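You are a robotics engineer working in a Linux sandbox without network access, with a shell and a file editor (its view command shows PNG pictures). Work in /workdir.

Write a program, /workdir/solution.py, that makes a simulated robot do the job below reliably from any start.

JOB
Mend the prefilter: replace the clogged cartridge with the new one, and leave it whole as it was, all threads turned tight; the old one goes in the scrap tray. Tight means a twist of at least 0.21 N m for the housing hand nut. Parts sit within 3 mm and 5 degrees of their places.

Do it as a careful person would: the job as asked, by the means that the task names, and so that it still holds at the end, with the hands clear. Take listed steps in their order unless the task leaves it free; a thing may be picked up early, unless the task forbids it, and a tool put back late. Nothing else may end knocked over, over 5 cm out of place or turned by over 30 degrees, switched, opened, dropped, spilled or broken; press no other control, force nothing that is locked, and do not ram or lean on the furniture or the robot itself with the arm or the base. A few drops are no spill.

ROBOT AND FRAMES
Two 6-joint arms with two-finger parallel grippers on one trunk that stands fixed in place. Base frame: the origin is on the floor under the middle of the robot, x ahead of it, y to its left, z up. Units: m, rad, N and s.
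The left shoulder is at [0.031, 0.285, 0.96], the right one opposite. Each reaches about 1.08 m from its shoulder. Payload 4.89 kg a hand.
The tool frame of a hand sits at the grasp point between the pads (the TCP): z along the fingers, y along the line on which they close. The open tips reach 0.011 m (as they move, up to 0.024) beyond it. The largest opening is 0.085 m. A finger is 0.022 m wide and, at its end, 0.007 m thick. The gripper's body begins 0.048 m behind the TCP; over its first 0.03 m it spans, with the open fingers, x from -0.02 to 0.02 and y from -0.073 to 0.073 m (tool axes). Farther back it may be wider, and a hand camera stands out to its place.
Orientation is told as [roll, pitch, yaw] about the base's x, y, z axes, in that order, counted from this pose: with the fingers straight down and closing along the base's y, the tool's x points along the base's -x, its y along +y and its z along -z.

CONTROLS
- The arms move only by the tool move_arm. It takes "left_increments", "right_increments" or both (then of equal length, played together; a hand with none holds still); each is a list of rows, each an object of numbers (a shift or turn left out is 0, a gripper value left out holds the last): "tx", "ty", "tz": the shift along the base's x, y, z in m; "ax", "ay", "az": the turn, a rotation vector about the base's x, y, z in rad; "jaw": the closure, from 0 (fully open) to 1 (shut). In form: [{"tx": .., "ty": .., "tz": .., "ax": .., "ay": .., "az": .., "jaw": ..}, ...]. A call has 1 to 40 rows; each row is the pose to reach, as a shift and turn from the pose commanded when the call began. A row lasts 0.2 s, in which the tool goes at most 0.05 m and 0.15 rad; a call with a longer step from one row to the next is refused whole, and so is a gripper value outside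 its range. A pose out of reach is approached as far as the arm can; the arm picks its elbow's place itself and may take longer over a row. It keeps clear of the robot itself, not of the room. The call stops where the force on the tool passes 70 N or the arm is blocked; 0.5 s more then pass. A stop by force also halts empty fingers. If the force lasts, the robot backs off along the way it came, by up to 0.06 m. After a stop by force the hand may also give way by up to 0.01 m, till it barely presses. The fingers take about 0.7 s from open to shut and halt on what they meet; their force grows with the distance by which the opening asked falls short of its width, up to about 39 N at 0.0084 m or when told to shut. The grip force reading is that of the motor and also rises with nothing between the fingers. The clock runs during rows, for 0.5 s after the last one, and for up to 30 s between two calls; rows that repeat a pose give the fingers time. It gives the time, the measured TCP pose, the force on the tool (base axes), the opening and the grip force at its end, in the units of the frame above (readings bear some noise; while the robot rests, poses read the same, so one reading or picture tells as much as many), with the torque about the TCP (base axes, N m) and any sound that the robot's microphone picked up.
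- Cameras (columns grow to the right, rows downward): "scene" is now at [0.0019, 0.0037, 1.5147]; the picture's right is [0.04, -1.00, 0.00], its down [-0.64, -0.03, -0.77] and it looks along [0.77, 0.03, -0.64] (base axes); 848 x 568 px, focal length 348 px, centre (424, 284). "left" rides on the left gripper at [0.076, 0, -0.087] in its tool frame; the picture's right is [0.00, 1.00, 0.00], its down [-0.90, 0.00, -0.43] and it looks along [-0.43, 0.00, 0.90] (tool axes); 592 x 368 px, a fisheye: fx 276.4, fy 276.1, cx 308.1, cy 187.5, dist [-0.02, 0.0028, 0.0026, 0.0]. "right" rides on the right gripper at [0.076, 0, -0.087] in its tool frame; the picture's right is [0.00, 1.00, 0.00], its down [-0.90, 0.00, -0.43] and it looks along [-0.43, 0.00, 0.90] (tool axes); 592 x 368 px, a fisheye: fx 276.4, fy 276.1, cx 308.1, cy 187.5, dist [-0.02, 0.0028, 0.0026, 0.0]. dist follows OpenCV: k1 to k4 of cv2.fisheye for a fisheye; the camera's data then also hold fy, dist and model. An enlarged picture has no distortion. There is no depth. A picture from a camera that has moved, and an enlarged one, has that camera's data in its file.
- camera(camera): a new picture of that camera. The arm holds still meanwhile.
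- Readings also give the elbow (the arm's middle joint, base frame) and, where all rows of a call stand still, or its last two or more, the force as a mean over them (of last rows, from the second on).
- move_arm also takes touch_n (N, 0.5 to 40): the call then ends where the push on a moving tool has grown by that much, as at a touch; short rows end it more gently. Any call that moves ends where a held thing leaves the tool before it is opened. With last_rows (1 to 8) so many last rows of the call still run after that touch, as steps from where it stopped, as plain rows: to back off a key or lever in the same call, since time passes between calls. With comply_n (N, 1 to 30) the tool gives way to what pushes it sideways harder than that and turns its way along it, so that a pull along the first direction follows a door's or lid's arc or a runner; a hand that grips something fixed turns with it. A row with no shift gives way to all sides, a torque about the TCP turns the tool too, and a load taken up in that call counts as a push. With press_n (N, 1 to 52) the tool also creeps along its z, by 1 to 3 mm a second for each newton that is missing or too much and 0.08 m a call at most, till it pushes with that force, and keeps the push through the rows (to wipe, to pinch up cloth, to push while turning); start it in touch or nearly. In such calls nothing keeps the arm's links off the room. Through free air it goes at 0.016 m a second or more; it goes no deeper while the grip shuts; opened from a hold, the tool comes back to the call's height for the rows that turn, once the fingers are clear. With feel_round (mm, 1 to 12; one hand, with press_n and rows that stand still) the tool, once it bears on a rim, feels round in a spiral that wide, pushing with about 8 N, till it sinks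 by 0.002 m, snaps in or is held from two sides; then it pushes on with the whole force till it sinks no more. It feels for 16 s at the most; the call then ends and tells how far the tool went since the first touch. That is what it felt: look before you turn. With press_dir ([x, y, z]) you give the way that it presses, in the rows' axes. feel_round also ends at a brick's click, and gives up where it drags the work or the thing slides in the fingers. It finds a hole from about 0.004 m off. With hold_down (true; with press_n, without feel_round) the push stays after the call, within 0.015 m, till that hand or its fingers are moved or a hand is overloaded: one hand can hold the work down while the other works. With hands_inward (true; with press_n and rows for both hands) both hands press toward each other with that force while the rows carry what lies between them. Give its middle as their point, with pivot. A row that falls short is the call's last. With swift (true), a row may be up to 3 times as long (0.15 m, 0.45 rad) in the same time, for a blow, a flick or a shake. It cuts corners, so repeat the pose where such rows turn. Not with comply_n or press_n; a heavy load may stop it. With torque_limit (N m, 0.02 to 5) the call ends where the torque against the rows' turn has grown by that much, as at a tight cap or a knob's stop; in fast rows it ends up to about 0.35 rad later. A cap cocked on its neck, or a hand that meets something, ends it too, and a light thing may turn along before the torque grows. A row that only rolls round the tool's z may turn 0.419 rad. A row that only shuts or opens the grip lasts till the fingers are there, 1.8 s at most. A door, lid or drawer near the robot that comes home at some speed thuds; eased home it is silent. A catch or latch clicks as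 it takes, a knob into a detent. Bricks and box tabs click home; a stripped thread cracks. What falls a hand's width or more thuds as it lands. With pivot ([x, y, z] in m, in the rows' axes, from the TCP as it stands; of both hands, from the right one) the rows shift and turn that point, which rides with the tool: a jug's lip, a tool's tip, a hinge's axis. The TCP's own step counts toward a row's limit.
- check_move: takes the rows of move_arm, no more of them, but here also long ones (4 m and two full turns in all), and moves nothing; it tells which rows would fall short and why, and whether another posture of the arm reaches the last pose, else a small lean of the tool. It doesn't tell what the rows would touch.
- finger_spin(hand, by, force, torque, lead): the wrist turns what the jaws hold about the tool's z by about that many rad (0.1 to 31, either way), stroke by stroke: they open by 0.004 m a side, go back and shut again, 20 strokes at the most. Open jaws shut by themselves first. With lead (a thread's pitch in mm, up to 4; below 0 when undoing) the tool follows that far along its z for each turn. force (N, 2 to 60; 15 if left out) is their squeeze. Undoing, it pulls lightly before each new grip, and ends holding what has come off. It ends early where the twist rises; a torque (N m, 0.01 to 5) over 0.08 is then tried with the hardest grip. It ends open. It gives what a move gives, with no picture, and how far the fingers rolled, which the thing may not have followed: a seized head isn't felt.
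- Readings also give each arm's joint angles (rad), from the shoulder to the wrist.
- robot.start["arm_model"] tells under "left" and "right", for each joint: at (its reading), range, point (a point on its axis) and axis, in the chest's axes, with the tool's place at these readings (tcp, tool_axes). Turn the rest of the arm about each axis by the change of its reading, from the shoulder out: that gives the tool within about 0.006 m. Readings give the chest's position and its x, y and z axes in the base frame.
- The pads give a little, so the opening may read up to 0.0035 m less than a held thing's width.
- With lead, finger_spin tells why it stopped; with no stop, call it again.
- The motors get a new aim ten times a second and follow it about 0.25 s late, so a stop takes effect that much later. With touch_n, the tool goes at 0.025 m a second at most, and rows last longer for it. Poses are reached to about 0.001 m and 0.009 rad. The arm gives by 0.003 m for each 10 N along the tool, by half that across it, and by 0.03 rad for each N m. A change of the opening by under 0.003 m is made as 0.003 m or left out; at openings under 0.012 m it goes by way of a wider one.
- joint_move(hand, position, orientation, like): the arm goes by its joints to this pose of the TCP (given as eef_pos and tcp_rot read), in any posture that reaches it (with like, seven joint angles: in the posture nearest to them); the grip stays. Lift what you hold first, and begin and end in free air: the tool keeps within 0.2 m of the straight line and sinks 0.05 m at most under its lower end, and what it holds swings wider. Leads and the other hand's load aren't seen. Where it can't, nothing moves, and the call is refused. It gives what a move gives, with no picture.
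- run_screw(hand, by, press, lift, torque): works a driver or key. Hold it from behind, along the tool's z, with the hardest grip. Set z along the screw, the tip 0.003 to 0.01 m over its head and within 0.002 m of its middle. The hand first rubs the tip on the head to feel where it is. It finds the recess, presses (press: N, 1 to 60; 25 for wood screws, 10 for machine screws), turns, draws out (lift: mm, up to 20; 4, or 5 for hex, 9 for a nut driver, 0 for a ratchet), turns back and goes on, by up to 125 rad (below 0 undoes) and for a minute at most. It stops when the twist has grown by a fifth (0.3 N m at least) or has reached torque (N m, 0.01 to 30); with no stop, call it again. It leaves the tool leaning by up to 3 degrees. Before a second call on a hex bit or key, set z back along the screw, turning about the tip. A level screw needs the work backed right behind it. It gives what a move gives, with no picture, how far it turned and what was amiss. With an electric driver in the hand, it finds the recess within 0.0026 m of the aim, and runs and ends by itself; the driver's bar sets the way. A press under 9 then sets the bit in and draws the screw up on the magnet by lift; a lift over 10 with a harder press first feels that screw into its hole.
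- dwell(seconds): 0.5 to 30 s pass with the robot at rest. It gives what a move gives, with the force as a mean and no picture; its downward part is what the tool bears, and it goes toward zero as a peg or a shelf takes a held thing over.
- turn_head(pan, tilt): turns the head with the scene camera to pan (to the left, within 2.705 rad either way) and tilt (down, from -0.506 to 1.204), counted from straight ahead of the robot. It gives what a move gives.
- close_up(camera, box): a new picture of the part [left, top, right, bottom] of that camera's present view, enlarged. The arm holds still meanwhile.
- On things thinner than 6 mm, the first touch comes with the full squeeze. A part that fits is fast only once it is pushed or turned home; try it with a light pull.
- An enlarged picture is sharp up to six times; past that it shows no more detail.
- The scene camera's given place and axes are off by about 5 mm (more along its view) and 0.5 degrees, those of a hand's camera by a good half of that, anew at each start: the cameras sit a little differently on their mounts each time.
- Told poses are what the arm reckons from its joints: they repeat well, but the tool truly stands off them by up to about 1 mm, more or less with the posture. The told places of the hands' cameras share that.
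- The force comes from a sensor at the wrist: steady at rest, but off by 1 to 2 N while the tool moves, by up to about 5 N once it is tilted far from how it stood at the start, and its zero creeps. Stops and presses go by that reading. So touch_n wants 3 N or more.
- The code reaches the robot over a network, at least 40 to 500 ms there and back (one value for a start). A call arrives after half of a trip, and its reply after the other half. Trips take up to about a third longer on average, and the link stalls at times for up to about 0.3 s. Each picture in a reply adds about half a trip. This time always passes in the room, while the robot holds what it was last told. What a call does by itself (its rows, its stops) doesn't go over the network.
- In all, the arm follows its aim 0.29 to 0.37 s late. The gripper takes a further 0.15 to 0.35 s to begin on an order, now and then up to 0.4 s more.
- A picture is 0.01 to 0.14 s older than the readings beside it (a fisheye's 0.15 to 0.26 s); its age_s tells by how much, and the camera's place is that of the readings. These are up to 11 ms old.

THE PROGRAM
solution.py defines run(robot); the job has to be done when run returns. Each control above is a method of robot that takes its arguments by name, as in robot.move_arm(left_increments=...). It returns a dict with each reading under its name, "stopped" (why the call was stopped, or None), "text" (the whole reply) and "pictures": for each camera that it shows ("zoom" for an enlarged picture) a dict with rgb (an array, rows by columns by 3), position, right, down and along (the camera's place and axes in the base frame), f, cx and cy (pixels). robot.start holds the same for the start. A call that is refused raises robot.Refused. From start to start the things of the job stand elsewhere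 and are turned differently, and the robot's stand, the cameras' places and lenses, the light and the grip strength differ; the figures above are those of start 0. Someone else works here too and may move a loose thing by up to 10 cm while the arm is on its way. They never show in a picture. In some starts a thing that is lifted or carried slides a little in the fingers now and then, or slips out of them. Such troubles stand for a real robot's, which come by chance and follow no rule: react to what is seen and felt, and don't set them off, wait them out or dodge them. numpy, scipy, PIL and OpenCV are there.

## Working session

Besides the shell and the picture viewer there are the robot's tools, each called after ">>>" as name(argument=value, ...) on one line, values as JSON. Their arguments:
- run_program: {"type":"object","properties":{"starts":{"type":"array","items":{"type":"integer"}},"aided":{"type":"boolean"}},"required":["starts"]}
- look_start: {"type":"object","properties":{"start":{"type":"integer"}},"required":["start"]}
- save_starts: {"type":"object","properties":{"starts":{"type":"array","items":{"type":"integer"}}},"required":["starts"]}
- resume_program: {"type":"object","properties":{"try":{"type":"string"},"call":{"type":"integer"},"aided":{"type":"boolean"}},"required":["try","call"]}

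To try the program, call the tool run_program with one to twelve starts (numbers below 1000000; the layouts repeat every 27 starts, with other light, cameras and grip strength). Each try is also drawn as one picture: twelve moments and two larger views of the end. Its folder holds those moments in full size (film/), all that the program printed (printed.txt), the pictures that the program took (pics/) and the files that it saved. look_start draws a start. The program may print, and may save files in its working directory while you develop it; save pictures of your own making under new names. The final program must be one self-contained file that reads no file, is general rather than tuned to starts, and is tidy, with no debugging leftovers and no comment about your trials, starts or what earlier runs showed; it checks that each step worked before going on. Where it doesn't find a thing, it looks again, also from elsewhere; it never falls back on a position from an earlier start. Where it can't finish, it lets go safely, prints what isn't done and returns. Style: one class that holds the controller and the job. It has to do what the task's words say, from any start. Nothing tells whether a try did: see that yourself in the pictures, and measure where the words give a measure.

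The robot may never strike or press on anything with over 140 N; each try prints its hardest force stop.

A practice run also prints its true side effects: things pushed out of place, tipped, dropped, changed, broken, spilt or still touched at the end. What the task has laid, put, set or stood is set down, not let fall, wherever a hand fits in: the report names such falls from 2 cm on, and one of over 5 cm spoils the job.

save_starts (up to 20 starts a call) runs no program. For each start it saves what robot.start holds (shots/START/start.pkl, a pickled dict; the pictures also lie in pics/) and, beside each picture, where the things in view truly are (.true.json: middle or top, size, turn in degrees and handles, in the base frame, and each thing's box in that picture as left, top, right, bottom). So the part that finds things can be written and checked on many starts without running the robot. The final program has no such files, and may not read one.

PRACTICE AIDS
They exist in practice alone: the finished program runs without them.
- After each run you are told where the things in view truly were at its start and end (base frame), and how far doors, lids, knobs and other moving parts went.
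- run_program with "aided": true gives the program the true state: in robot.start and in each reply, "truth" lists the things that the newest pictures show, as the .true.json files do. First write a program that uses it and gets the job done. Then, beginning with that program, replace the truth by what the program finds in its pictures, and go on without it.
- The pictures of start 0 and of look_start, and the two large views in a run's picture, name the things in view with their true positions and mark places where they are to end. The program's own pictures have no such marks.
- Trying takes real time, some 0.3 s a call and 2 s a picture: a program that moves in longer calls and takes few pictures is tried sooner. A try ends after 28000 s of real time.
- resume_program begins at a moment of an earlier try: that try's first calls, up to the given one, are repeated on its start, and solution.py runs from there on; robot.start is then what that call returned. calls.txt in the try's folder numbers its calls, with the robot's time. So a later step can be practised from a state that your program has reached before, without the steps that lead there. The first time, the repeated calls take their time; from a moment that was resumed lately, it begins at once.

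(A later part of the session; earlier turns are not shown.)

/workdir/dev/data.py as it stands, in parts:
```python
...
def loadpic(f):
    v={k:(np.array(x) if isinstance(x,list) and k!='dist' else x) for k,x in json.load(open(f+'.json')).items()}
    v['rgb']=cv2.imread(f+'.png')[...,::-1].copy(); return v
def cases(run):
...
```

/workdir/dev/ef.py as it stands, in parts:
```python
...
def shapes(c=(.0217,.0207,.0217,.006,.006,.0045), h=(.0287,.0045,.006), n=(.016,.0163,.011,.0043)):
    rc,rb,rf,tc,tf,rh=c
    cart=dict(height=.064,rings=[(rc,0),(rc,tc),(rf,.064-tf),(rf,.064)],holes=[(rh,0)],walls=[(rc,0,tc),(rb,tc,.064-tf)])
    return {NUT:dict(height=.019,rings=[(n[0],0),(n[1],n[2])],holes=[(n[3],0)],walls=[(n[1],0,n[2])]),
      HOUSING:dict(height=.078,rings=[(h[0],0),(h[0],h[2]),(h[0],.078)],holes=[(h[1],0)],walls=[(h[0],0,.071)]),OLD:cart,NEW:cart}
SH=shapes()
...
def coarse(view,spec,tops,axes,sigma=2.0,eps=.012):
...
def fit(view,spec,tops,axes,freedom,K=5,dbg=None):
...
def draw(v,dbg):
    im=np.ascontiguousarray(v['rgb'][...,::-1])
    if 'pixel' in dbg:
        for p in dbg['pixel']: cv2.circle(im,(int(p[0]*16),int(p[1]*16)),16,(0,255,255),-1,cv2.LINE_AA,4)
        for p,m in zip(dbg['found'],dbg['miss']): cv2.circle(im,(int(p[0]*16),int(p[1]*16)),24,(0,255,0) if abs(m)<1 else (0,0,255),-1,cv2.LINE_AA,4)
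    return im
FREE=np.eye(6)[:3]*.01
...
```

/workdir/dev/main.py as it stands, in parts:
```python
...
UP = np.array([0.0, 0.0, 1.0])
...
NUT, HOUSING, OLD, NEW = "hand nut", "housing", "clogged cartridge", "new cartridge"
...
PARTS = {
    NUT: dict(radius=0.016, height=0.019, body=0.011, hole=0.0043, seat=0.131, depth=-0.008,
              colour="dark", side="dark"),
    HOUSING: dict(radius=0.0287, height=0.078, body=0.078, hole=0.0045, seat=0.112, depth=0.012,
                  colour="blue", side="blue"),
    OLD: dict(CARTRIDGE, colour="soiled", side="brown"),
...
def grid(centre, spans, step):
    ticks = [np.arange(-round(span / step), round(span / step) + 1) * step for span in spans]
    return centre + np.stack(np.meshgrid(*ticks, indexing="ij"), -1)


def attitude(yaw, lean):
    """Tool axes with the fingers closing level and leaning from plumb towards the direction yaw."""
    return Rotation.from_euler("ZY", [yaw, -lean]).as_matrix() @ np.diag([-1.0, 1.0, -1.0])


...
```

```bash
cd /workdir && cat dev/ef.py; echo ------; cat dev/footer.py; echo -----; cat dev/data.py; echo ----; cat build.sh
```

```text
import sys; sys.path[:0]=['/workdir/dev']
from main import *
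from data import *
P=PrefilterJob
project,sample=P.project,P.sample
def shapes(c=(.0217,.0207,.0217,.006,.006,.0045), h=(.0287,.0045,.006), n=(.016,.0163,.011,.0043)):
    rc,rb,rf,tc,tf,rh=c
    cart=dict(height=.064,rings=[(rc,0),(rc,tc),(rf,.064-tf),(rf,.064)],holes=[(rh,0)],walls=[(rc,0,tc),(rb,tc,.064-tf)])
    return {NUT:dict(height=.019,rings=[(n[0],0),(n[1],n[2])],holes=[(n[3],0)],walls=[(n[1],0,n[2])]),
      HOUSING:dict(height=.078,rings=[(h[0],0),(h[0],h[2]),(h[0],.078)],holes=[(h[1],0)],walls=[(h[0],0,.071)]),OLD:cart,NEW:cart}
SH=shapes()
def features(eye,spec,tops,axes):
    rise=np.sum((eye-tops)*axes,-1,keepdims=True)
    level=eye-tops-rise*axes
    dist=np.linalg.norm(level,axis=-1,keepdims=True)+1e-9
    rows=[]
    for radius,depth in spec['rings']+spec['holes']:
        count=int(12+1200*radius) if 0 else (36 if radius>.01 else 16)
        angle=(np.arange(count)+.5)*2*np.pi/count-np.pi+0*rise
        face=((depth==0)&(rise>0.01))|((depth==spec['height'])&(rise<-depth-.01))
        seen=face|((np.cos(angle)>radius/dist)&((radius,depth) in spec['rings']))
        rows.append((angle,radius+0*angle,depth+0*angle,0*angle,seen))
    for radius,a,b in spec['walls']:
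        count=int((b-a)/.004)+1
        depth=np.tile(a+(np.arange(count)+.5)/count*(b-a),2)+0*rise
        angle=np.arccos(np.minimum(radius/dist,1))*np.repeat([-1,1],count)
        rows.append((angle,radius+0*angle,depth,1+0*angle,(dist>radius)&(angle==angle)))
    angle,radius,depth,wall,seen=(np.concatenate(c,-1)[...,None] for c in zip(*rows))
    e1=unit(level)[:,None]; ax=axes[:,None]; e2=np.cross(ax,e1)
    points=tops[:,None]+radius*(np.cos(angle)*e1+np.sin(angle)*e2)-depth*ax
    tangent=np.where(wall>0,ax,np.cos(angle)*e2-np.sin(angle)*e1)
    return points,tangent,seen[...,0]
def edge_map(rgb,sigma):
    im=np.log(cv2.GaussianBlur(rgb.astype(np.float32),(0,0),sigma)+20)
    gy,gx=np.gradient(im,axis=(0,1))
    return np.stack([(gx*gx).sum(-1),2*(gx*gy).sum(-1),(gy*gy).sum(-1)],-1)
def normals(view,points,tangent):
    pixel=project(view,points)
    return pixel,unit(project(view,points+1e-4*tangent)-pixel)[...,::-1]*[1,-1]
def strength(T,pixel,n):
    t=sample(T,pixel)
    return t[...,0]*n[...,0]**2+t[...,1]*n[...,0]*n[...,1]+t[...,2]*n[...,1]**2
def coarse(view,spec,tops,axes,sigma=2.0,eps=.012):
    T=edge_map(view['rgb'],sigma)
    T=T/(T[...,:1]+T[...,2:]+eps**2)
    T=T-.5*(T[...,:1]+T[...,2:])*np.array([1,0,1],np.float32)*1.0
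    out=[]
    for i in range(0,len(tops),2000):
        p,t,seen=features(view['position'],spec,tops[i:i+2000],axes[i:i+2000])
        out.append(2*(strength(T,*normals(view,p,t))*seen).sum(-1)/seen.sum(-1))
    return np.concatenate(out)
def snap(view,T,spec,top,axis,reach):
    p,t,seen=(a[0] for a in features(view['position'],spec,top[None],axis[None]))
    pixel,n=normals(view,p,t)
    steps=np.arange(-reach,reach+.1,.5)
    line=pixel[:,None]+steps[:,None]*n[:,None]
    al=n[:,None,::-1]*[1,-1]
    s=np.sqrt(np.maximum(np.mean([strength(T,line+k*al,n[:,None])-strength(T,line+k*al,al) for k in (-2,0,2)],0),0))
    peak=(s>=np.roll(s,1,1))&(s>np.roll(s,-1,1))&(s>.008)&(np.abs(steps)<reach)
    merit=peak*np.sqrt(s)*np.exp(-.5*(steps/reach*1.3)**2)
    best=np.clip(merit.argmax(1),1,len(steps)-2)
    a,b,c=(s[np.arange(len(best)),best+k] for k in(-1,0,1))
    found=pixel+(steps[best]+.25*(a-c)/np.minimum(a-2*b+c,-1e-9))[:,None]*n
    good=seen&(merit.max(1)>0)
    return p,found,n,good,seen
def refine(view,T,spec,top,axis,freedom,reaches=(5,3,2.5),dbg=None):
    q=np.zeros(len(freedom))
    def pose(q):
        s=q@freedom; return top+s[:3],Rotation.from_rotvec(s[3:])
    for reach in reaches:
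        now,turn=pose(q)
        p,found,n,good,seen=snap(view,T,spec,now,turn.apply(axis),reach)
        if good.sum()<10: return top,axis,0
        local=turn.inv().apply(p[good]-now)
        def misses(q):
            now,turn=pose(q); return np.sum((project(view,now+turn.apply(local))-found[good])*n[good],-1)
        q=least_squares(lambda q:np.r_[misses(q),.5*q],q,loss='cauchy',f_scale=.7).x
    if dbg is not None: dbg.update(pixel=project(view,p[seen]),found=found[good],miss=misses(q))
    now,turn=pose(q)
    return now,turn.apply(axis),np.sum(np.exp(-.5*misses(q)**2))/seen.sum()
def fit(view,spec,tops,axes,freedom,K=5,dbg=None):
    tops=tops.reshape(-1,3); axes=np.broadcast_to(axes,tops.shape)
    sc=coarse(view,spec,tops,axes); T=edge_map(view['rgb'],1.0); res=[]
    for k in range(K):
        b=np.argmax(sc); d={}
        res.append(refine(view,T,spec,tops[b],axes[b],freedom,dbg=d)+(d,sc[b]))
        sc=np.where(np.linalg.norm(tops-tops[b],axis=1)+.03*np.linalg.norm(axes-axes[b],axis=1)<.003,-9,sc)
    r=max(res,key=lambda r:r[2])
    if dbg is not None: dbg.update(r[3],coarse=r[4],all=[round(x[2],2) for x in res])
    return r[:3]
def draw(v,dbg):
    im=np.ascontiguousarray(v['rgb'][...,::-1])
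    if 'pixel' in dbg:
        for p in dbg['pixel']: cv2.circle(im,(int(p[0]*16),int(p[1]*16)),16,(0,255,255),-1,cv2.LINE_AA,4)
        for p,m in zip(dbg['found'],dbg['miss']): cv2.circle(im,(int(p[0]*16),int(p[1]*16)),24,(0,255,0) if abs(m)<1 else (0,0,255),-1,cv2.LINE_AA,4)
    return im
FREE=np.eye(6)[:3]*.01
def ray_grid(v,top,lat,dep,step=.001):
    r=unit(top-v['position']); a=unit(np.cross(r,v['down'])); b=np.cross(r,a)
    return top+grid(np.zeros(3),(lat,lat,dep/2.5),step).reshape(-1,3)@np.array([a,b,2.5*r])
if __name__=='__main__':
    import time,pickle
    res=[]
    for run in sys.argv[1:]:
        for c in cases(run):
            if c['cam']=='scene': continue
            v=loadpic(c['pic']); t=time.time(); d={}
            top,ax,s=fit(v,SH[c['part']],ray_grid(v,c['truth']+.0004,.009,.012),UP,FREE,dbg=d)
            A=np.array([v[k] for k in('right','down','along')])
            print(run[-3:],c['call'],c['cam'][0],c['part'][:7],c['ctx'][:18],'tilt',c['tilt'],'camerr',np.round(A@(top-c['truth'])*1e3,1),'sup %.2f'%s,'coarse %.2f'%d['coarse'],d['all'],'%.1fs'%(time.time()-t))
            cv2.imwrite('v/e_%s_%03d.png'%(run.split('start')[1],c['call']),draw(v,d))
            res.append(dict(c,top=top,sup=s))
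    pickle.dump(res,open('dev/res.pkl','wb'))
------


# ---- development logging ----
import time as _time, traceback as _tb
_NAMES = {NUT: "housing hand nut", HOUSING: "filter housing", OLD: "clogged cartridge", NEW: "new cartridge"}
_T = {}
_N = [0]
_r = lambda v, n=4: np.round(np.asarray(v, float), n).tolist()
def _truth_top(part):
    t = _T.get(_NAMES[part])
    return None if t is None else np.array([t["centre"][0], t["centre"][1], t["foot_top_z"][1]])
def _wrap():
    P = PrefilterJob
    call, fit, match = P.call, P.fit, P.match
    def call2(self, control, **a):
        rep = call(self, control, **a)
        _N[0] += 1
        for t in rep.get("truth") or []:
            _T[t["name"]] = t
        who = [f.name for f in _tb.extract_stack()[:-1] if f.name not in ("run", "attempt", "<lambda>", "play", "move", "<module>", "call2") and hasattr(P, f.name)]
        h = a.get("hand") or ("left" if "left_increments" in a else "right" if "right_increments" in a else None)
        s = "#%d %s %s" % (_N[0], rep.get("time_s", ""), ">".join(who[-3:]))
        if h:
            g = lambda k: rep.get(h + k)
            s += " %s p%s r%s F%s Tz%s w%s" % (h[0].upper(), g("_eef_pos"), g("_tcp_rot"), g("_contact_force"), g("_wrist_torque")[2], g("_grip_width"))
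            extra = [l for l in rep["text"].split("\n") if not l.startswith(("left_", "right_", "chest", "head", "time_s", "left joints", "right joints")) and l != rep["stopped"]]
            if rep["stopped"]: s += " STOP " + rep["stopped"][:90]
            if extra: s += " " + str(extra)
        else:
            s += " %s %s" % (control, a)
        print(s.replace(", ", ","))
        return rep
    def fit2(self, view, part, top, axis, hinge=None):
        o = fit(self, view, part, top, axis, hinge)
        t = _truth_top(part)
        print("     fit", part, _r(o[0]), "axis", _r(o[1][:2], 3), "sup %.2f" % o[2], "moved", _r((o[0] - top) * 1e3, 1), "" if t is None else "ERR %s tilt %s" % (_r((o[0] - t) * 1e3, 1), _T[_NAMES[part]].get("tilt")))
        return o
    def match2(self, view, part, tops, axes, margin):
        o = match(self, view, part, tops, axes, margin)
        t = _truth_top(part)
        print("     match", part, _r(o[0]), _r(o[1], 2), "score %.2f" % o[2], "" if t is None else "err %s" % _r((o[0] - t) * 1e3, 1))
        return o
    P.call, P.fit, P.match = call2, fit2, match2
    cal = P.calibrate
    def cal2(self, view, seen, known):
        cal(self, view, seen, known)
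        print("     calibrate", view["key"], _r(self.camera_errors[view["key"]] * 1e3, 2), "base", _r(self.base))
    P.calibrate = cal2
    ft = P.find_tray
    def ft2(self, view):
        o = ft(self, view)
        t = _T.get("scrap tray")
        print("     tray", o, self.tray is not None and _r(self.tray.mean(0), 3), self.tray is not None and _r([apart(self.tray[0], self.tray[1]), apart(self.tray[1], self.tray[2])], 3), t and t["centre"], "pipes", self.pipes is not None and _r(self.pipes, 2))
        return o
    P.find_tray = ft2
_wrap()
-----
"""Collect (picture, part, context, truth) from aided dev logs."""
import re, glob, json, os, cv2, numpy as np
def loadpic(f):
    v={k:(np.array(x) if isinstance(x,list) and k!='dist' else x) for k,x in json.load(open(f+'.json')).items()}
    v['rgb']=cv2.imread(f+'.png')[...,::-1].copy(); return v
def cases(run):
    pics=sorted(f[:-4] for f in glob.glob(run+'/pics/*.png') if not os.path.basename(f).startswith('000'))
    out=[]; k=-1; last=None
    for l in open(run+'/printed.txt'):
        if l.startswith('#'):
            m=re.search(r' ([LR]) p(\[.*?\]) r(\[.*?\])',l)
            if m: last=(m.group(1),np.array(eval(m.group(2))),np.array(eval(m.group(3))))
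            if ' close_up {' in l or ' camera {' in l:
                k+=1; ctx=l.split()[1]; cam=re.search(r"'camera': '(\w+)'",l).group(1); n=int(l.split()[0][1:])
        m=re.match(r'\s+fit (.*?) (\[.*?\]) axis (\[.*?\]).*ERR (\[.*?\]) tilt (\S+)',l)
        if m:
            tr=np.round(np.array(eval(m.group(2)))-np.array(eval(m.group(4)))/1e3,3)
            out.append(dict(pic=pics[k],call=n,ctx=ctx,cam=cam,part=m.group(1),truth=tr,tilt=float(m.group(5)),pose=last,run=run))
    return out
----
#!/bin/bash
cd /workdir
if [ "$1" = final ]; then cp dev/main.py solution.py; else cat dev/main.py dev/footer.py $1 > solution.py; fi
python3 -c "import ast;ast.parse(open('/workdir/solution.py').read())" && wc -l solution.py
```

```bash
cd /workdir && python3 - <<'E'
import re
s=open('dev/ef.py').read()
s=s.replace("def shapes(c=(.0217,.0207,.0217,.006,.006,.0045), h=(.0287,.0045,.006), n=(.016,.0163,.011,.0043)):","def shapes(c=(.0218,.0215,.0218,.008,.008,.0046), h=(.0288,.0045,.0046), n=(.01575,.0163,.0102,.0043)):")
open('dev/ef.py','w').write(s)
E
python3 dev/ef.py runs/012_start0 runs/012_start5 runs/012_start3 > v/ef.txt; grep -v inspect_hold v/ef.txt | awk '{$NF=""; print}' | sed 's/coarse.*//' | sed 's/tilt //' | cut -c1-100 | head -120
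```

```text
rt0 9 r hand nu find_filter>inspec 0.0 camerr [-0.7 -3.7 -2.9] sup 0.79 
rt0 12 r hand nu find_filter>inspec 0.0 camerr [-0.5 -2.5 -1.6] sup 0.74 
rt0 15 r hand nu find_filter>inspec 0.0 camerr [ 0.2 -3.2 -2. ] sup 0.78 
rt0 25 r hand nu approach>inspect>l 0.0 camerr [-0.3 -3.2 -2.2] sup 0.78 
rt0 28 r hand nu approach>inspect>l 0.0 camerr [-0.3 -3. -1.5] sup 0.72 
rt0 72 r housing approach>inspect>l 0.0 camerr [-0.4 -3.4 -2.6] sup 0.75 
rt0 75 r housing approach>inspect>l 0.0 camerr [-0.2 -3.2 -2.4] sup 0.64 
rt0 91 r clogged approach>inspect>l 0.0 camerr [-0.6 -3.4 -2.7] sup 0.79 
rt0 94 r clogged approach>inspect>l 0.0 camerr [-0.3 -2.9 -2.1] sup 0.76 
rt0 110 r new car approach>inspect>l 0.0 camerr [-0.1 -3.2 -2.4] sup 0.79 
rt0 113 r new car approach>inspect>l 0.0 camerr [-0.3 -2.9 -2.5] sup 0.80 
rt0 126 r new car put_on>inspect>loo 0.0 camerr [-0.6 -3.3 -3.6] sup 0.71 
rt0 133 r housing approach>inspect>l 0.0 camerr [-0.3 -3. -2.3] sup 0.89 
rt0 136 r housing approach>inspect>l 0.0 camerr [-0.1 -2.7 -2. ] sup 0.84 
rt0 154 r housing put_on>inspect>loo 0.0 camerr [-0.4 -3.3 -2.7] sup 0.68 
rt0 161 r hand nu approach>inspect>l 0.0 camerr [-0.2 -3. -2. ] sup 0.76 
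rt0 164 r hand nu approach>inspect>l 0.0 camerr [-0.2 -2.8 -1.9] sup 0.72 
rt0 203 r hand nu put_on>inspect>loo 0.0 camerr [-0.1 -3.1 -1.9] sup 0.79 
rt0 210 r hand nu approach>inspect>l 0.0 camerr [-0.4 -3.1 -2.3] sup 0.78 
rt0 213 r hand nu approach>inspect>l 0.0 camerr [-0.5 -3.1 -1.8] sup 0.74 
rt0 223 r hand nu put_on>inspect>loo 0.0 camerr [-0. -3.3 -2. ] sup 0.79 
rt0 230 r hand nu approach>inspect>l 0.0 camerr [-0.6 -3.3 -3. ] sup 0.78 
rt0 233 r hand nu approach>inspect>l 0.0 camerr [-0.1 -3.3 -3.3] sup 0.69 
rt0 243 r hand nu put_on>inspect>loo 0.0 camerr [-0.2 -3. -2.1] sup 0.79 
rt0 250 r hand nu approach>inspect>l 0.0 camerr [-0.5 -3.5 -3. ] sup 0.81 
rt0 253 r hand nu approach>inspect>l 0.0 camerr [-0.5 -2.9 -2. ] sup 0.73 
rt0 262 r hand nu put_on>inspect>loo 0.0 camerr [-0.3 -3.2 -1.9] sup 0.79 
rt0 269 r hand nu approach>inspect>l 0.0 camerr [-0.3 -3.2 -2.2] sup 0.75 
rt0 272 r hand nu approach>inspect>l 0.0 camerr [-0.3 -3.2 -2. ] sup 0.69 
rt0 283 r hand nu put_on>inspect>loo 0.0 camerr [-0.1 -3.5 -1.9] sup 0.78 
rt5 9 l hand nu find_filter>inspec 0.0 camerr [ 0.9 3.1 -2. ] sup 0.79 
rt5 12 l hand nu find_filter>inspec 0.0 camerr [ 1. 2.4 -1.6] sup 0.72 
rt5 15 l hand nu find_filter>inspec 0.0 camerr [ 0.1 3.2 -2.1] sup 0.78 
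rt5 25 l hand nu approach>inspect>l 0.0 camerr [ 1. 3.3 -1.7] sup 0.86 
rt5 28 l hand nu approach>inspect>l 0.0 camerr [ 0.9 3.2 -1.8] sup 0.79 
rt5 72 r housing approach>inspect>l 0.0 camerr [ 1.1 -0.3 0. ] sup 0.72 
rt5 75 r housing approach>inspect>l 0.0 camerr [ 0.3 -0.5 0. ] sup 0.68 
rt5 91 l clogged approach>inspect>l 0.0 camerr [ 1.2 3.2 -2.6] sup 0.76 
rt5 94 l clogged approach>inspect>l 0.0 camerr [ 0.7 3.5 -1.5] sup 0.77 
rt5 110 l new car approach>inspect>l 0.0 camerr [ 1.2 3.7 -1.4] sup 0.82 
rt5 113 l new car approach>inspect>l 0.0 camerr [ 1.3 3.7 -1.5] sup 0.80 
rt5 126 l new car put_on>inspect>loo 0.0 camerr [ 1.1 3.4 -2.4] sup 0.71 
rt5 133 l new car approach>inspect>l 0.0 camerr [ 1.2 3.5 -2.3] sup 0.74 
rt5 136 l new car approach>inspect>l 0.0 camerr [ 0.7 3.9 -1.4] sup 0.78 
rt5 146 l new car approach>inspect>l 0.0 camerr [ 1.4 3.2 -2.8] sup 0.73 
rt5 149 l new car approach>inspect>l 0.0 camerr [ 1. 3.4 -1.9] sup 0.73 
rt5 163 l new car put_on>inspect>loo 0.0 camerr [ 1. 2.9 -3. ] sup 0.71 
rt5 170 l new car approach>inspect>l 0.0 camerr [ 0.9 2.8 -3. ] sup 0.73 
rt5 173 l new car approach>inspect>l 0.0 camerr [ 0.5 3.1 -2.1] sup 0.76 
rt5 188 l new car put_on>inspect>loo 0.0 camerr [ 1.4 2.9 -3.2] sup 0.73 
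rt5 195 l new car approach>inspect>l 0.0 camerr [ 1.3 2.8 -3.1] sup 0.75 
rt5 198 l new car approach>inspect>l 0.0 camerr [ 0.9 3.2 -2.2] sup 0.74 
rt5 210 l new car put_on>inspect>loo 0.0 camerr [ 1. 3.3 -1.5] sup 0.66 
rt3 9 r hand nu find_filter>inspec 0.0 camerr [ 3.8 -1.6 0.5] sup 0.75 
rt3 12 r hand nu find_filter>inspec 0.0 camerr [ 3. -2. 1.1] sup 0.74 
rt3 15 r hand nu find_filter>inspec 0.0 camerr [ 3.1 -1.4 1. ] sup 0.71 
rt3 25 r hand nu approach>inspect>l 0.0 camerr [ 3.7 -1.6 1.2] sup 0.75 
rt3 28 r hand nu approach>inspect>l 0.0 camerr [ 3.2 -1.6 1.2] sup 0.75 
rt3 73 r housing approach>inspect>l 0.0 camerr [ 3.5 -1.7 1.1] sup 0.74 
rt3 76 r housing approach>inspect>l 0.0 camerr [ 3.5 -1.6 1.2] sup 0.75 
rt3 92 l clogged approach>inspect>l 0.0 camerr [1.8 1.2 0.8] sup 0.80 
rt3 95 l clogged approach>inspect>l 0.0 camerr [1.9 1.4 1.6] sup 0.76 
rt3 111 r new car approach>inspect>l 0.0 camerr [ 3.7 -1.1 0.1] sup 0.71 
rt3 114 r new car approach>inspect>l 0.0 camerr [ 3.3 -0.9 1.9] sup 0.70 
rt3 126 r new car put_on>inspect>loo 0.0 camerr [ 3.8 -1.6 -0.3] sup 0.70 
rt3 133 r new car approach>inspect>l 0.0 camerr [ 3.8 -1.8 -0.5] sup 0.73 
rt3 136 r new car approach>inspect>l 0.0 camerr [ 3.7 -1.9 0.4] sup 0.63 
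rt3 148 r new car put_on>inspect>loo 0.0 camerr [ 3.7 -1.6 -0.1] sup 0.69 
rt3 155 r new car approach>inspect>l 0.0 camerr [ 4. -1.5 -0.2] sup 0.74 
rt3 158 r new car approach>inspect>l 0.0 camerr [ 3.7 -1.3 1.4] sup 0.71 
rt3 172 r new car put_on>inspect>loo 0.0 camerr [ 2.9 -1.6 -0. ] sup 0.69 
rt3 179 r new car approach>inspect>l 0.0 camerr [ 3.1 -1.6 -0.1] sup 0.72 
rt3 182 r new car approach>inspect>l 0.0 camerr [ 2.8 -2. 0.3] sup 0.65 
rt3 195 r new car put_on>inspect>loo 0.0 camerr [ 3.3 -1.6 -0.1] sup 0.72 
rt3 202 r new car approach>inspect>l 0.0 camerr [ 3.3 -1.7 -0.3] sup 0.73 
rt3 205 r new car approach>inspect>l 0.0 camerr [ 3. -1.3 1.6] sup 0.73 
rt3 219 r new car put_on>inspect>loo 0.0 camerr [ 3.8 -1.4 0.5] sup 0.69 
```

```bash
cd /workdir && cat > dev/t_hold.py <<'E'
import sys; sys.path[:0]=['/workdir/dev']
from ef import *
import time
CE={('0','r'):[-.3,-3.1,-2.3],('5','l'):[1,3.3,-2.1],('5','r'):[.7,-.4,0],('3','r'):[3.5,-1.6,.6],('3','l'):[1.85,1.3,1.2]}
for run in sys.argv[1:]:
    for c in cases(run):
        if 'inspect_hold' not in c['ctx']: continue
        v=loadpic(c['pic']); t=time.time(); d={}
        A=np.array([v[k] for k in('right','down','along')])
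        v['position']=v['position']-np.array(CE[run[-1],c['cam'][0]])*1e-3@A
        pos=c['pose'][1]; fr=Rotation.from_euler('xyz',c['pose'][2]).as_matrix()@attitude(0,0)
        spec=SH[c['part']]
        top=pos+UP*PARTS[c['part']]['depth']
        shifts=grid(np.zeros(3),(0.009,0.0,0.012),0.001).reshape(-1,3)@fr.T
        turns=Rotation.from_rotvec(np.linspace(-0.24,0.24,13)[:,None]*fr[:,1]).apply(UP)
        tops=top+np.tile(shifts,(len(turns),1)); axes=np.repeat(turns,len(shifts),0)
        free=np.array([[*fr[:,0]*.01,0,0,0],[*fr[:,2]*.01,0,0,0],[*fr[:,1]*.001,0,0,0],[0,0,0,*fr[:,1]*.1]])
        T,ax,s=fit(v,spec,tops,axes,free,dbg=d)
        mid=T-.5*spec['height']*ax
        print(run[-3:],c['call'],c['cam'][0],c['part'][:7],'truetilt',c['tilt'],'tilt %.1f'%np.degrees(np.arcsin(np.cross(UP,ax)@fr[:,1])),'mid err',np.round((mid-c['truth']+.5*spec['height']*UP)*1e3,1),'top-nom (tool)',np.round(fr.T@(T-top)*1e3,1),'sup %.2f'%s,d['all'],'%.1fs'%(time.time()-t))
        cv2.imwrite('v/h_%s_%03d.png'%(run.split('start')[1],c['call']),draw(v,d))
E
python3 dev/t_hold.py runs/012_start0 runs/012_start5 runs/012_start3
```

```text
rt0 61 r hand nu truetilt 1.0 tilt -0.1 mid err [ 0.6  0.3 -0.7] top-nom (tool) [-1.1  0.2  0.8] sup 0.79 [np.float64(0.79), np.float64(0.79), np.float64(0.79), np.float64(0.79), np.float64(0.69)] 0.3s
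rt0 80 r housing truetilt 0.0 tilt 0.4 mid err [0.5 0.2 0.1] top-nom (tool) [-0.7  0.2  0.6] sup 0.76 [np.float64(0.76), np.float64(0.4), np.float64(0.76), np.float64(0.43), np.float64(0.43)] 0.4s
rt0 99 r clogged truetilt 1.0 tilt 0.7 mid err [ 0.6 -0.4 -0.6] top-nom (tool) [-0.4  0.3  0.2] sup 0.80 [np.float64(0.8), np.float64(0.8), np.float64(0.8), np.float64(0.39), np.float64(0.48)] 0.5s
rt0 118 r new car truetilt 0.0 tilt 0.4 mid err [ 0.2 -0.1 -0.6] top-nom (tool) [-1.   0.3  0.6] sup 0.78 [np.float64(0.77), np.float64(0.78), np.float64(0.77), np.float64(0.39), np.float64(0.46)] 0.4s
rt0 143 r housing truetilt 0.0 tilt -0.3 mid err [-0.3  0.1 -0.4] top-nom (tool) [ 0.4  0.5 -1.6] sup 0.81 [np.float64(0.81), np.float64(0.81), np.float64(0.58), np.float64(0.81), np.float64(0.47)] 0.3s
rt0 169 r hand nu truetilt 0.0 tilt 0.7 mid err [-0.1 -0.4  0. ] top-nom (tool) [-3.6 -0.1  3.4] sup 0.73 [np.float64(0.73), np.float64(0.72), np.float64(0.73), np.float64(0.72), np.float64(0.73)] 0.2s
rt5 61 l hand nu truetilt 0.0 tilt -0.1 mid err [ 0.1  0.2 -0.4] top-nom (tool) [-0.9 -0.   2.1] sup 0.82 [np.float64(0.8), np.float64(0.8), np.float64(0.82), np.float64(0.8), np.float64(0.82)] 0.3s
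rt5 80 r housing truetilt 0.0 tilt -0.9 mid err [ 0.9  0.1 -0.2] top-nom (tool) [-0.1 -0.   0.1] sup 0.66 [np.float64(0.66), np.float64(0.65), np.float64(0.56), np.float64(0.49), np.float64(0.47)] 0.4s
rt5 99 l clogged truetilt 0.0 tilt -0.3 mid err [ 1.   0.  -0.4] top-nom (tool) [-0.3 -0.1 -0.4] sup 0.81 [np.float64(0.81), np.float64(0.81), np.float64(0.81), np.float64(0.54), np.float64(0.47)] 0.4s
rt5 119 l new car truetilt 0.0 tilt 0.2 mid err [ 0.3 -0.3 -0.4] top-nom (tool) [-3.6 -0.2 -5.6] sup 0.82 [np.float64(0.82), np.float64(0.49), np.float64(0.58), np.float64(0.47), np.float64(0.49)] 0.5s
rt5 156 l new car truetilt 0.0 tilt 0.2 mid err [ 0.6  0.4 -0.1] top-nom (tool) [ 0.7 -0.   0.6] sup 0.82 [np.float64(0.82), np.float64(0.82), np.float64(0.5), np.float64(0.51), np.float64(0.42)] 0.4s
rt5 180 l new car truetilt 0.0 tilt -0.2 mid err [ 0.5 -0.9 -0.8] top-nom (tool) [ -3.8  -0.4 -10.3] sup 0.84 [np.float64(0.83), np.float64(0.52), np.float64(0.84), np.float64(0.46), np.float64(0.46)] 0.5s
rt5 203 l new car truetilt 0.0 tilt -0.0 mid err [ 0.7 -0.1 -0.6] top-nom (tool) [-3.6 -0.2 -7.3] sup 0.85 [np.float64(0.85), np.float64(0.54), np.float64(0.54), np.float64(0.82), np.float64(0.85)] 0.6s
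rt3 62 r hand nu truetilt 0.0 tilt -0.1 mid err [ 0.7  0.5 -1.6] top-nom (tool) [-0.8 -0.2  2.2] sup 0.71 [np.float64(0.7), np.float64(0.7), np.float64(0.7), np.float64(0.7), np.float64(0.71)] 0.3s
rt3 81 r housing truetilt 0.0 tilt -0.2 mid err [ 0.8  0.8 -0.4] top-nom (tool) [-0.5 -0.5  1.4] sup 0.77 [np.float64(0.77), np.float64(0.77), np.float64(0.77), np.float64(0.67), np.float64(0.44)] 0.5s
rt3 100 l clogged truetilt 0.0 tilt 0.1 mid err [ 0.9 -0.1 -0.3] top-nom (tool) [-0.2 -0.4  1.5] sup 0.82 [np.float64(0.82), np.float64(0.82), np.float64(0.45), np.float64(0.82), np.float64(0.4)] 0.4s
rt3 119 r new car truetilt 0.0 tilt -0.3 mid err [ 1.   0.  -0.5] top-nom (tool) [-1.1 -0.3  2.6] sup 0.70 [np.float64(0.7), np.float64(0.69), np.float64(0.38), np.float64(0.7), np.float64(0.48)] 0.4s
rt3 142 r new car truetilt 3.0 tilt -3.5 mid err [ 0.9  0.4 -1.4] top-nom (tool) [ 3.9 -0.3  4.3] sup 0.66 [np.float64(0.64), np.float64(0.66), np.float64(0.65), np.float64(0.38), np.float64(0.47)] 0.4s
rt3 163 r new car truetilt 1.0 tilt -0.2 mid err [ 0.7  0.1 -1.3] top-nom (tool) [-1.9 -0.4 -2.8] sup 0.73 [np.float64(0.73), np.float64(0.73), np.float64(0.72), np.float64(0.41), np.float64(0.49)] 0.4s
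rt3 188 r new car truetilt 0.0 tilt 0.1 mid err [ 1.2  0.4 -0.7] top-nom (tool) [-1.6 -0.6 -2.3] sup 0.75 [np.float64(0.75), np.float64(0.53), np.float64(0.72), np.float64(0.46), np.float64(0.44)] 0.4s
rt3 210 r new car truetilt 0.0 tilt 0.1 mid err [0.9 0.7 0. ] top-nom (tool) [-2.1 -0.  -2.3] sup 0.74 [np.float64(0.74), np.float64(0.74), np.float64(0.74), np.float64(0.37), np.float64(0.46)] 0.5s
```

```bash
cd /workdir && cat > dev/t_neg.py <<'E'
import sys; sys.path[:0]=['/workdir/dev']
from ef import *
rng=np.random.default_rng(0)
pos=[];neg=[];wrong=[]
for run in sys.argv[1:]:
    for c in cases(run)[::2]:
        if c['cam']=='scene' or 'inspect_hold' in c['ctx']: continue
        v=loadpic(c['pic'])
        def go(part,top,span):
            T,ax,s=fit(v,SH[part],grid(top,span,.0012),UP,FREE)
            return s,coarse(v,SH[part],T[None],ax[None])[0],coarse(v,SH[part],T[None],ax[None],sigma=1.2,eps=.015)[0]
        pos.append(go(c['part'],c['truth'],(.007,.007,.006)))
        a=rng.uniform(0,6.3)
        neg.append(go(c['part'],c['truth']+.024*np.array([np.cos(a),np.sin(a),0]),(.008,.008,.004)))
        other={NUT:NEW,NEW:NUT,OLD:HOUSING,HOUSING:NEW}[c['part']]
        wrong.append(go(other,c['truth'],(.012,.012,.004)))
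for n,a in (('pos',pos),('neg',neg),('wrong',wrong)):
    print(n,len(a)); print(np.round(np.percentile(a,[0,5,50,95,100],axis=0).T,2))
E
python3 dev/t_neg.py runs/012_start0 runs/012_start5 runs/012_start3
```

```text
pos 43
[[0.64 0.68 0.74 0.8  0.86]
 [0.59 0.6  0.77 0.91 0.92]
 [0.63 0.65 0.76 0.9  0.93]]
neg 43
[[0.12 0.16 0.3  0.51 0.53]
 [0.01 0.06 0.15 0.36 0.4 ]
 [0.01 0.07 0.14 0.32 0.34]]
wrong 43
[[0.19 0.21 0.35 0.51 0.55]
 [0.14 0.2  0.31 0.45 0.47]
 [0.15 0.17 0.28 0.41 0.43]]
```

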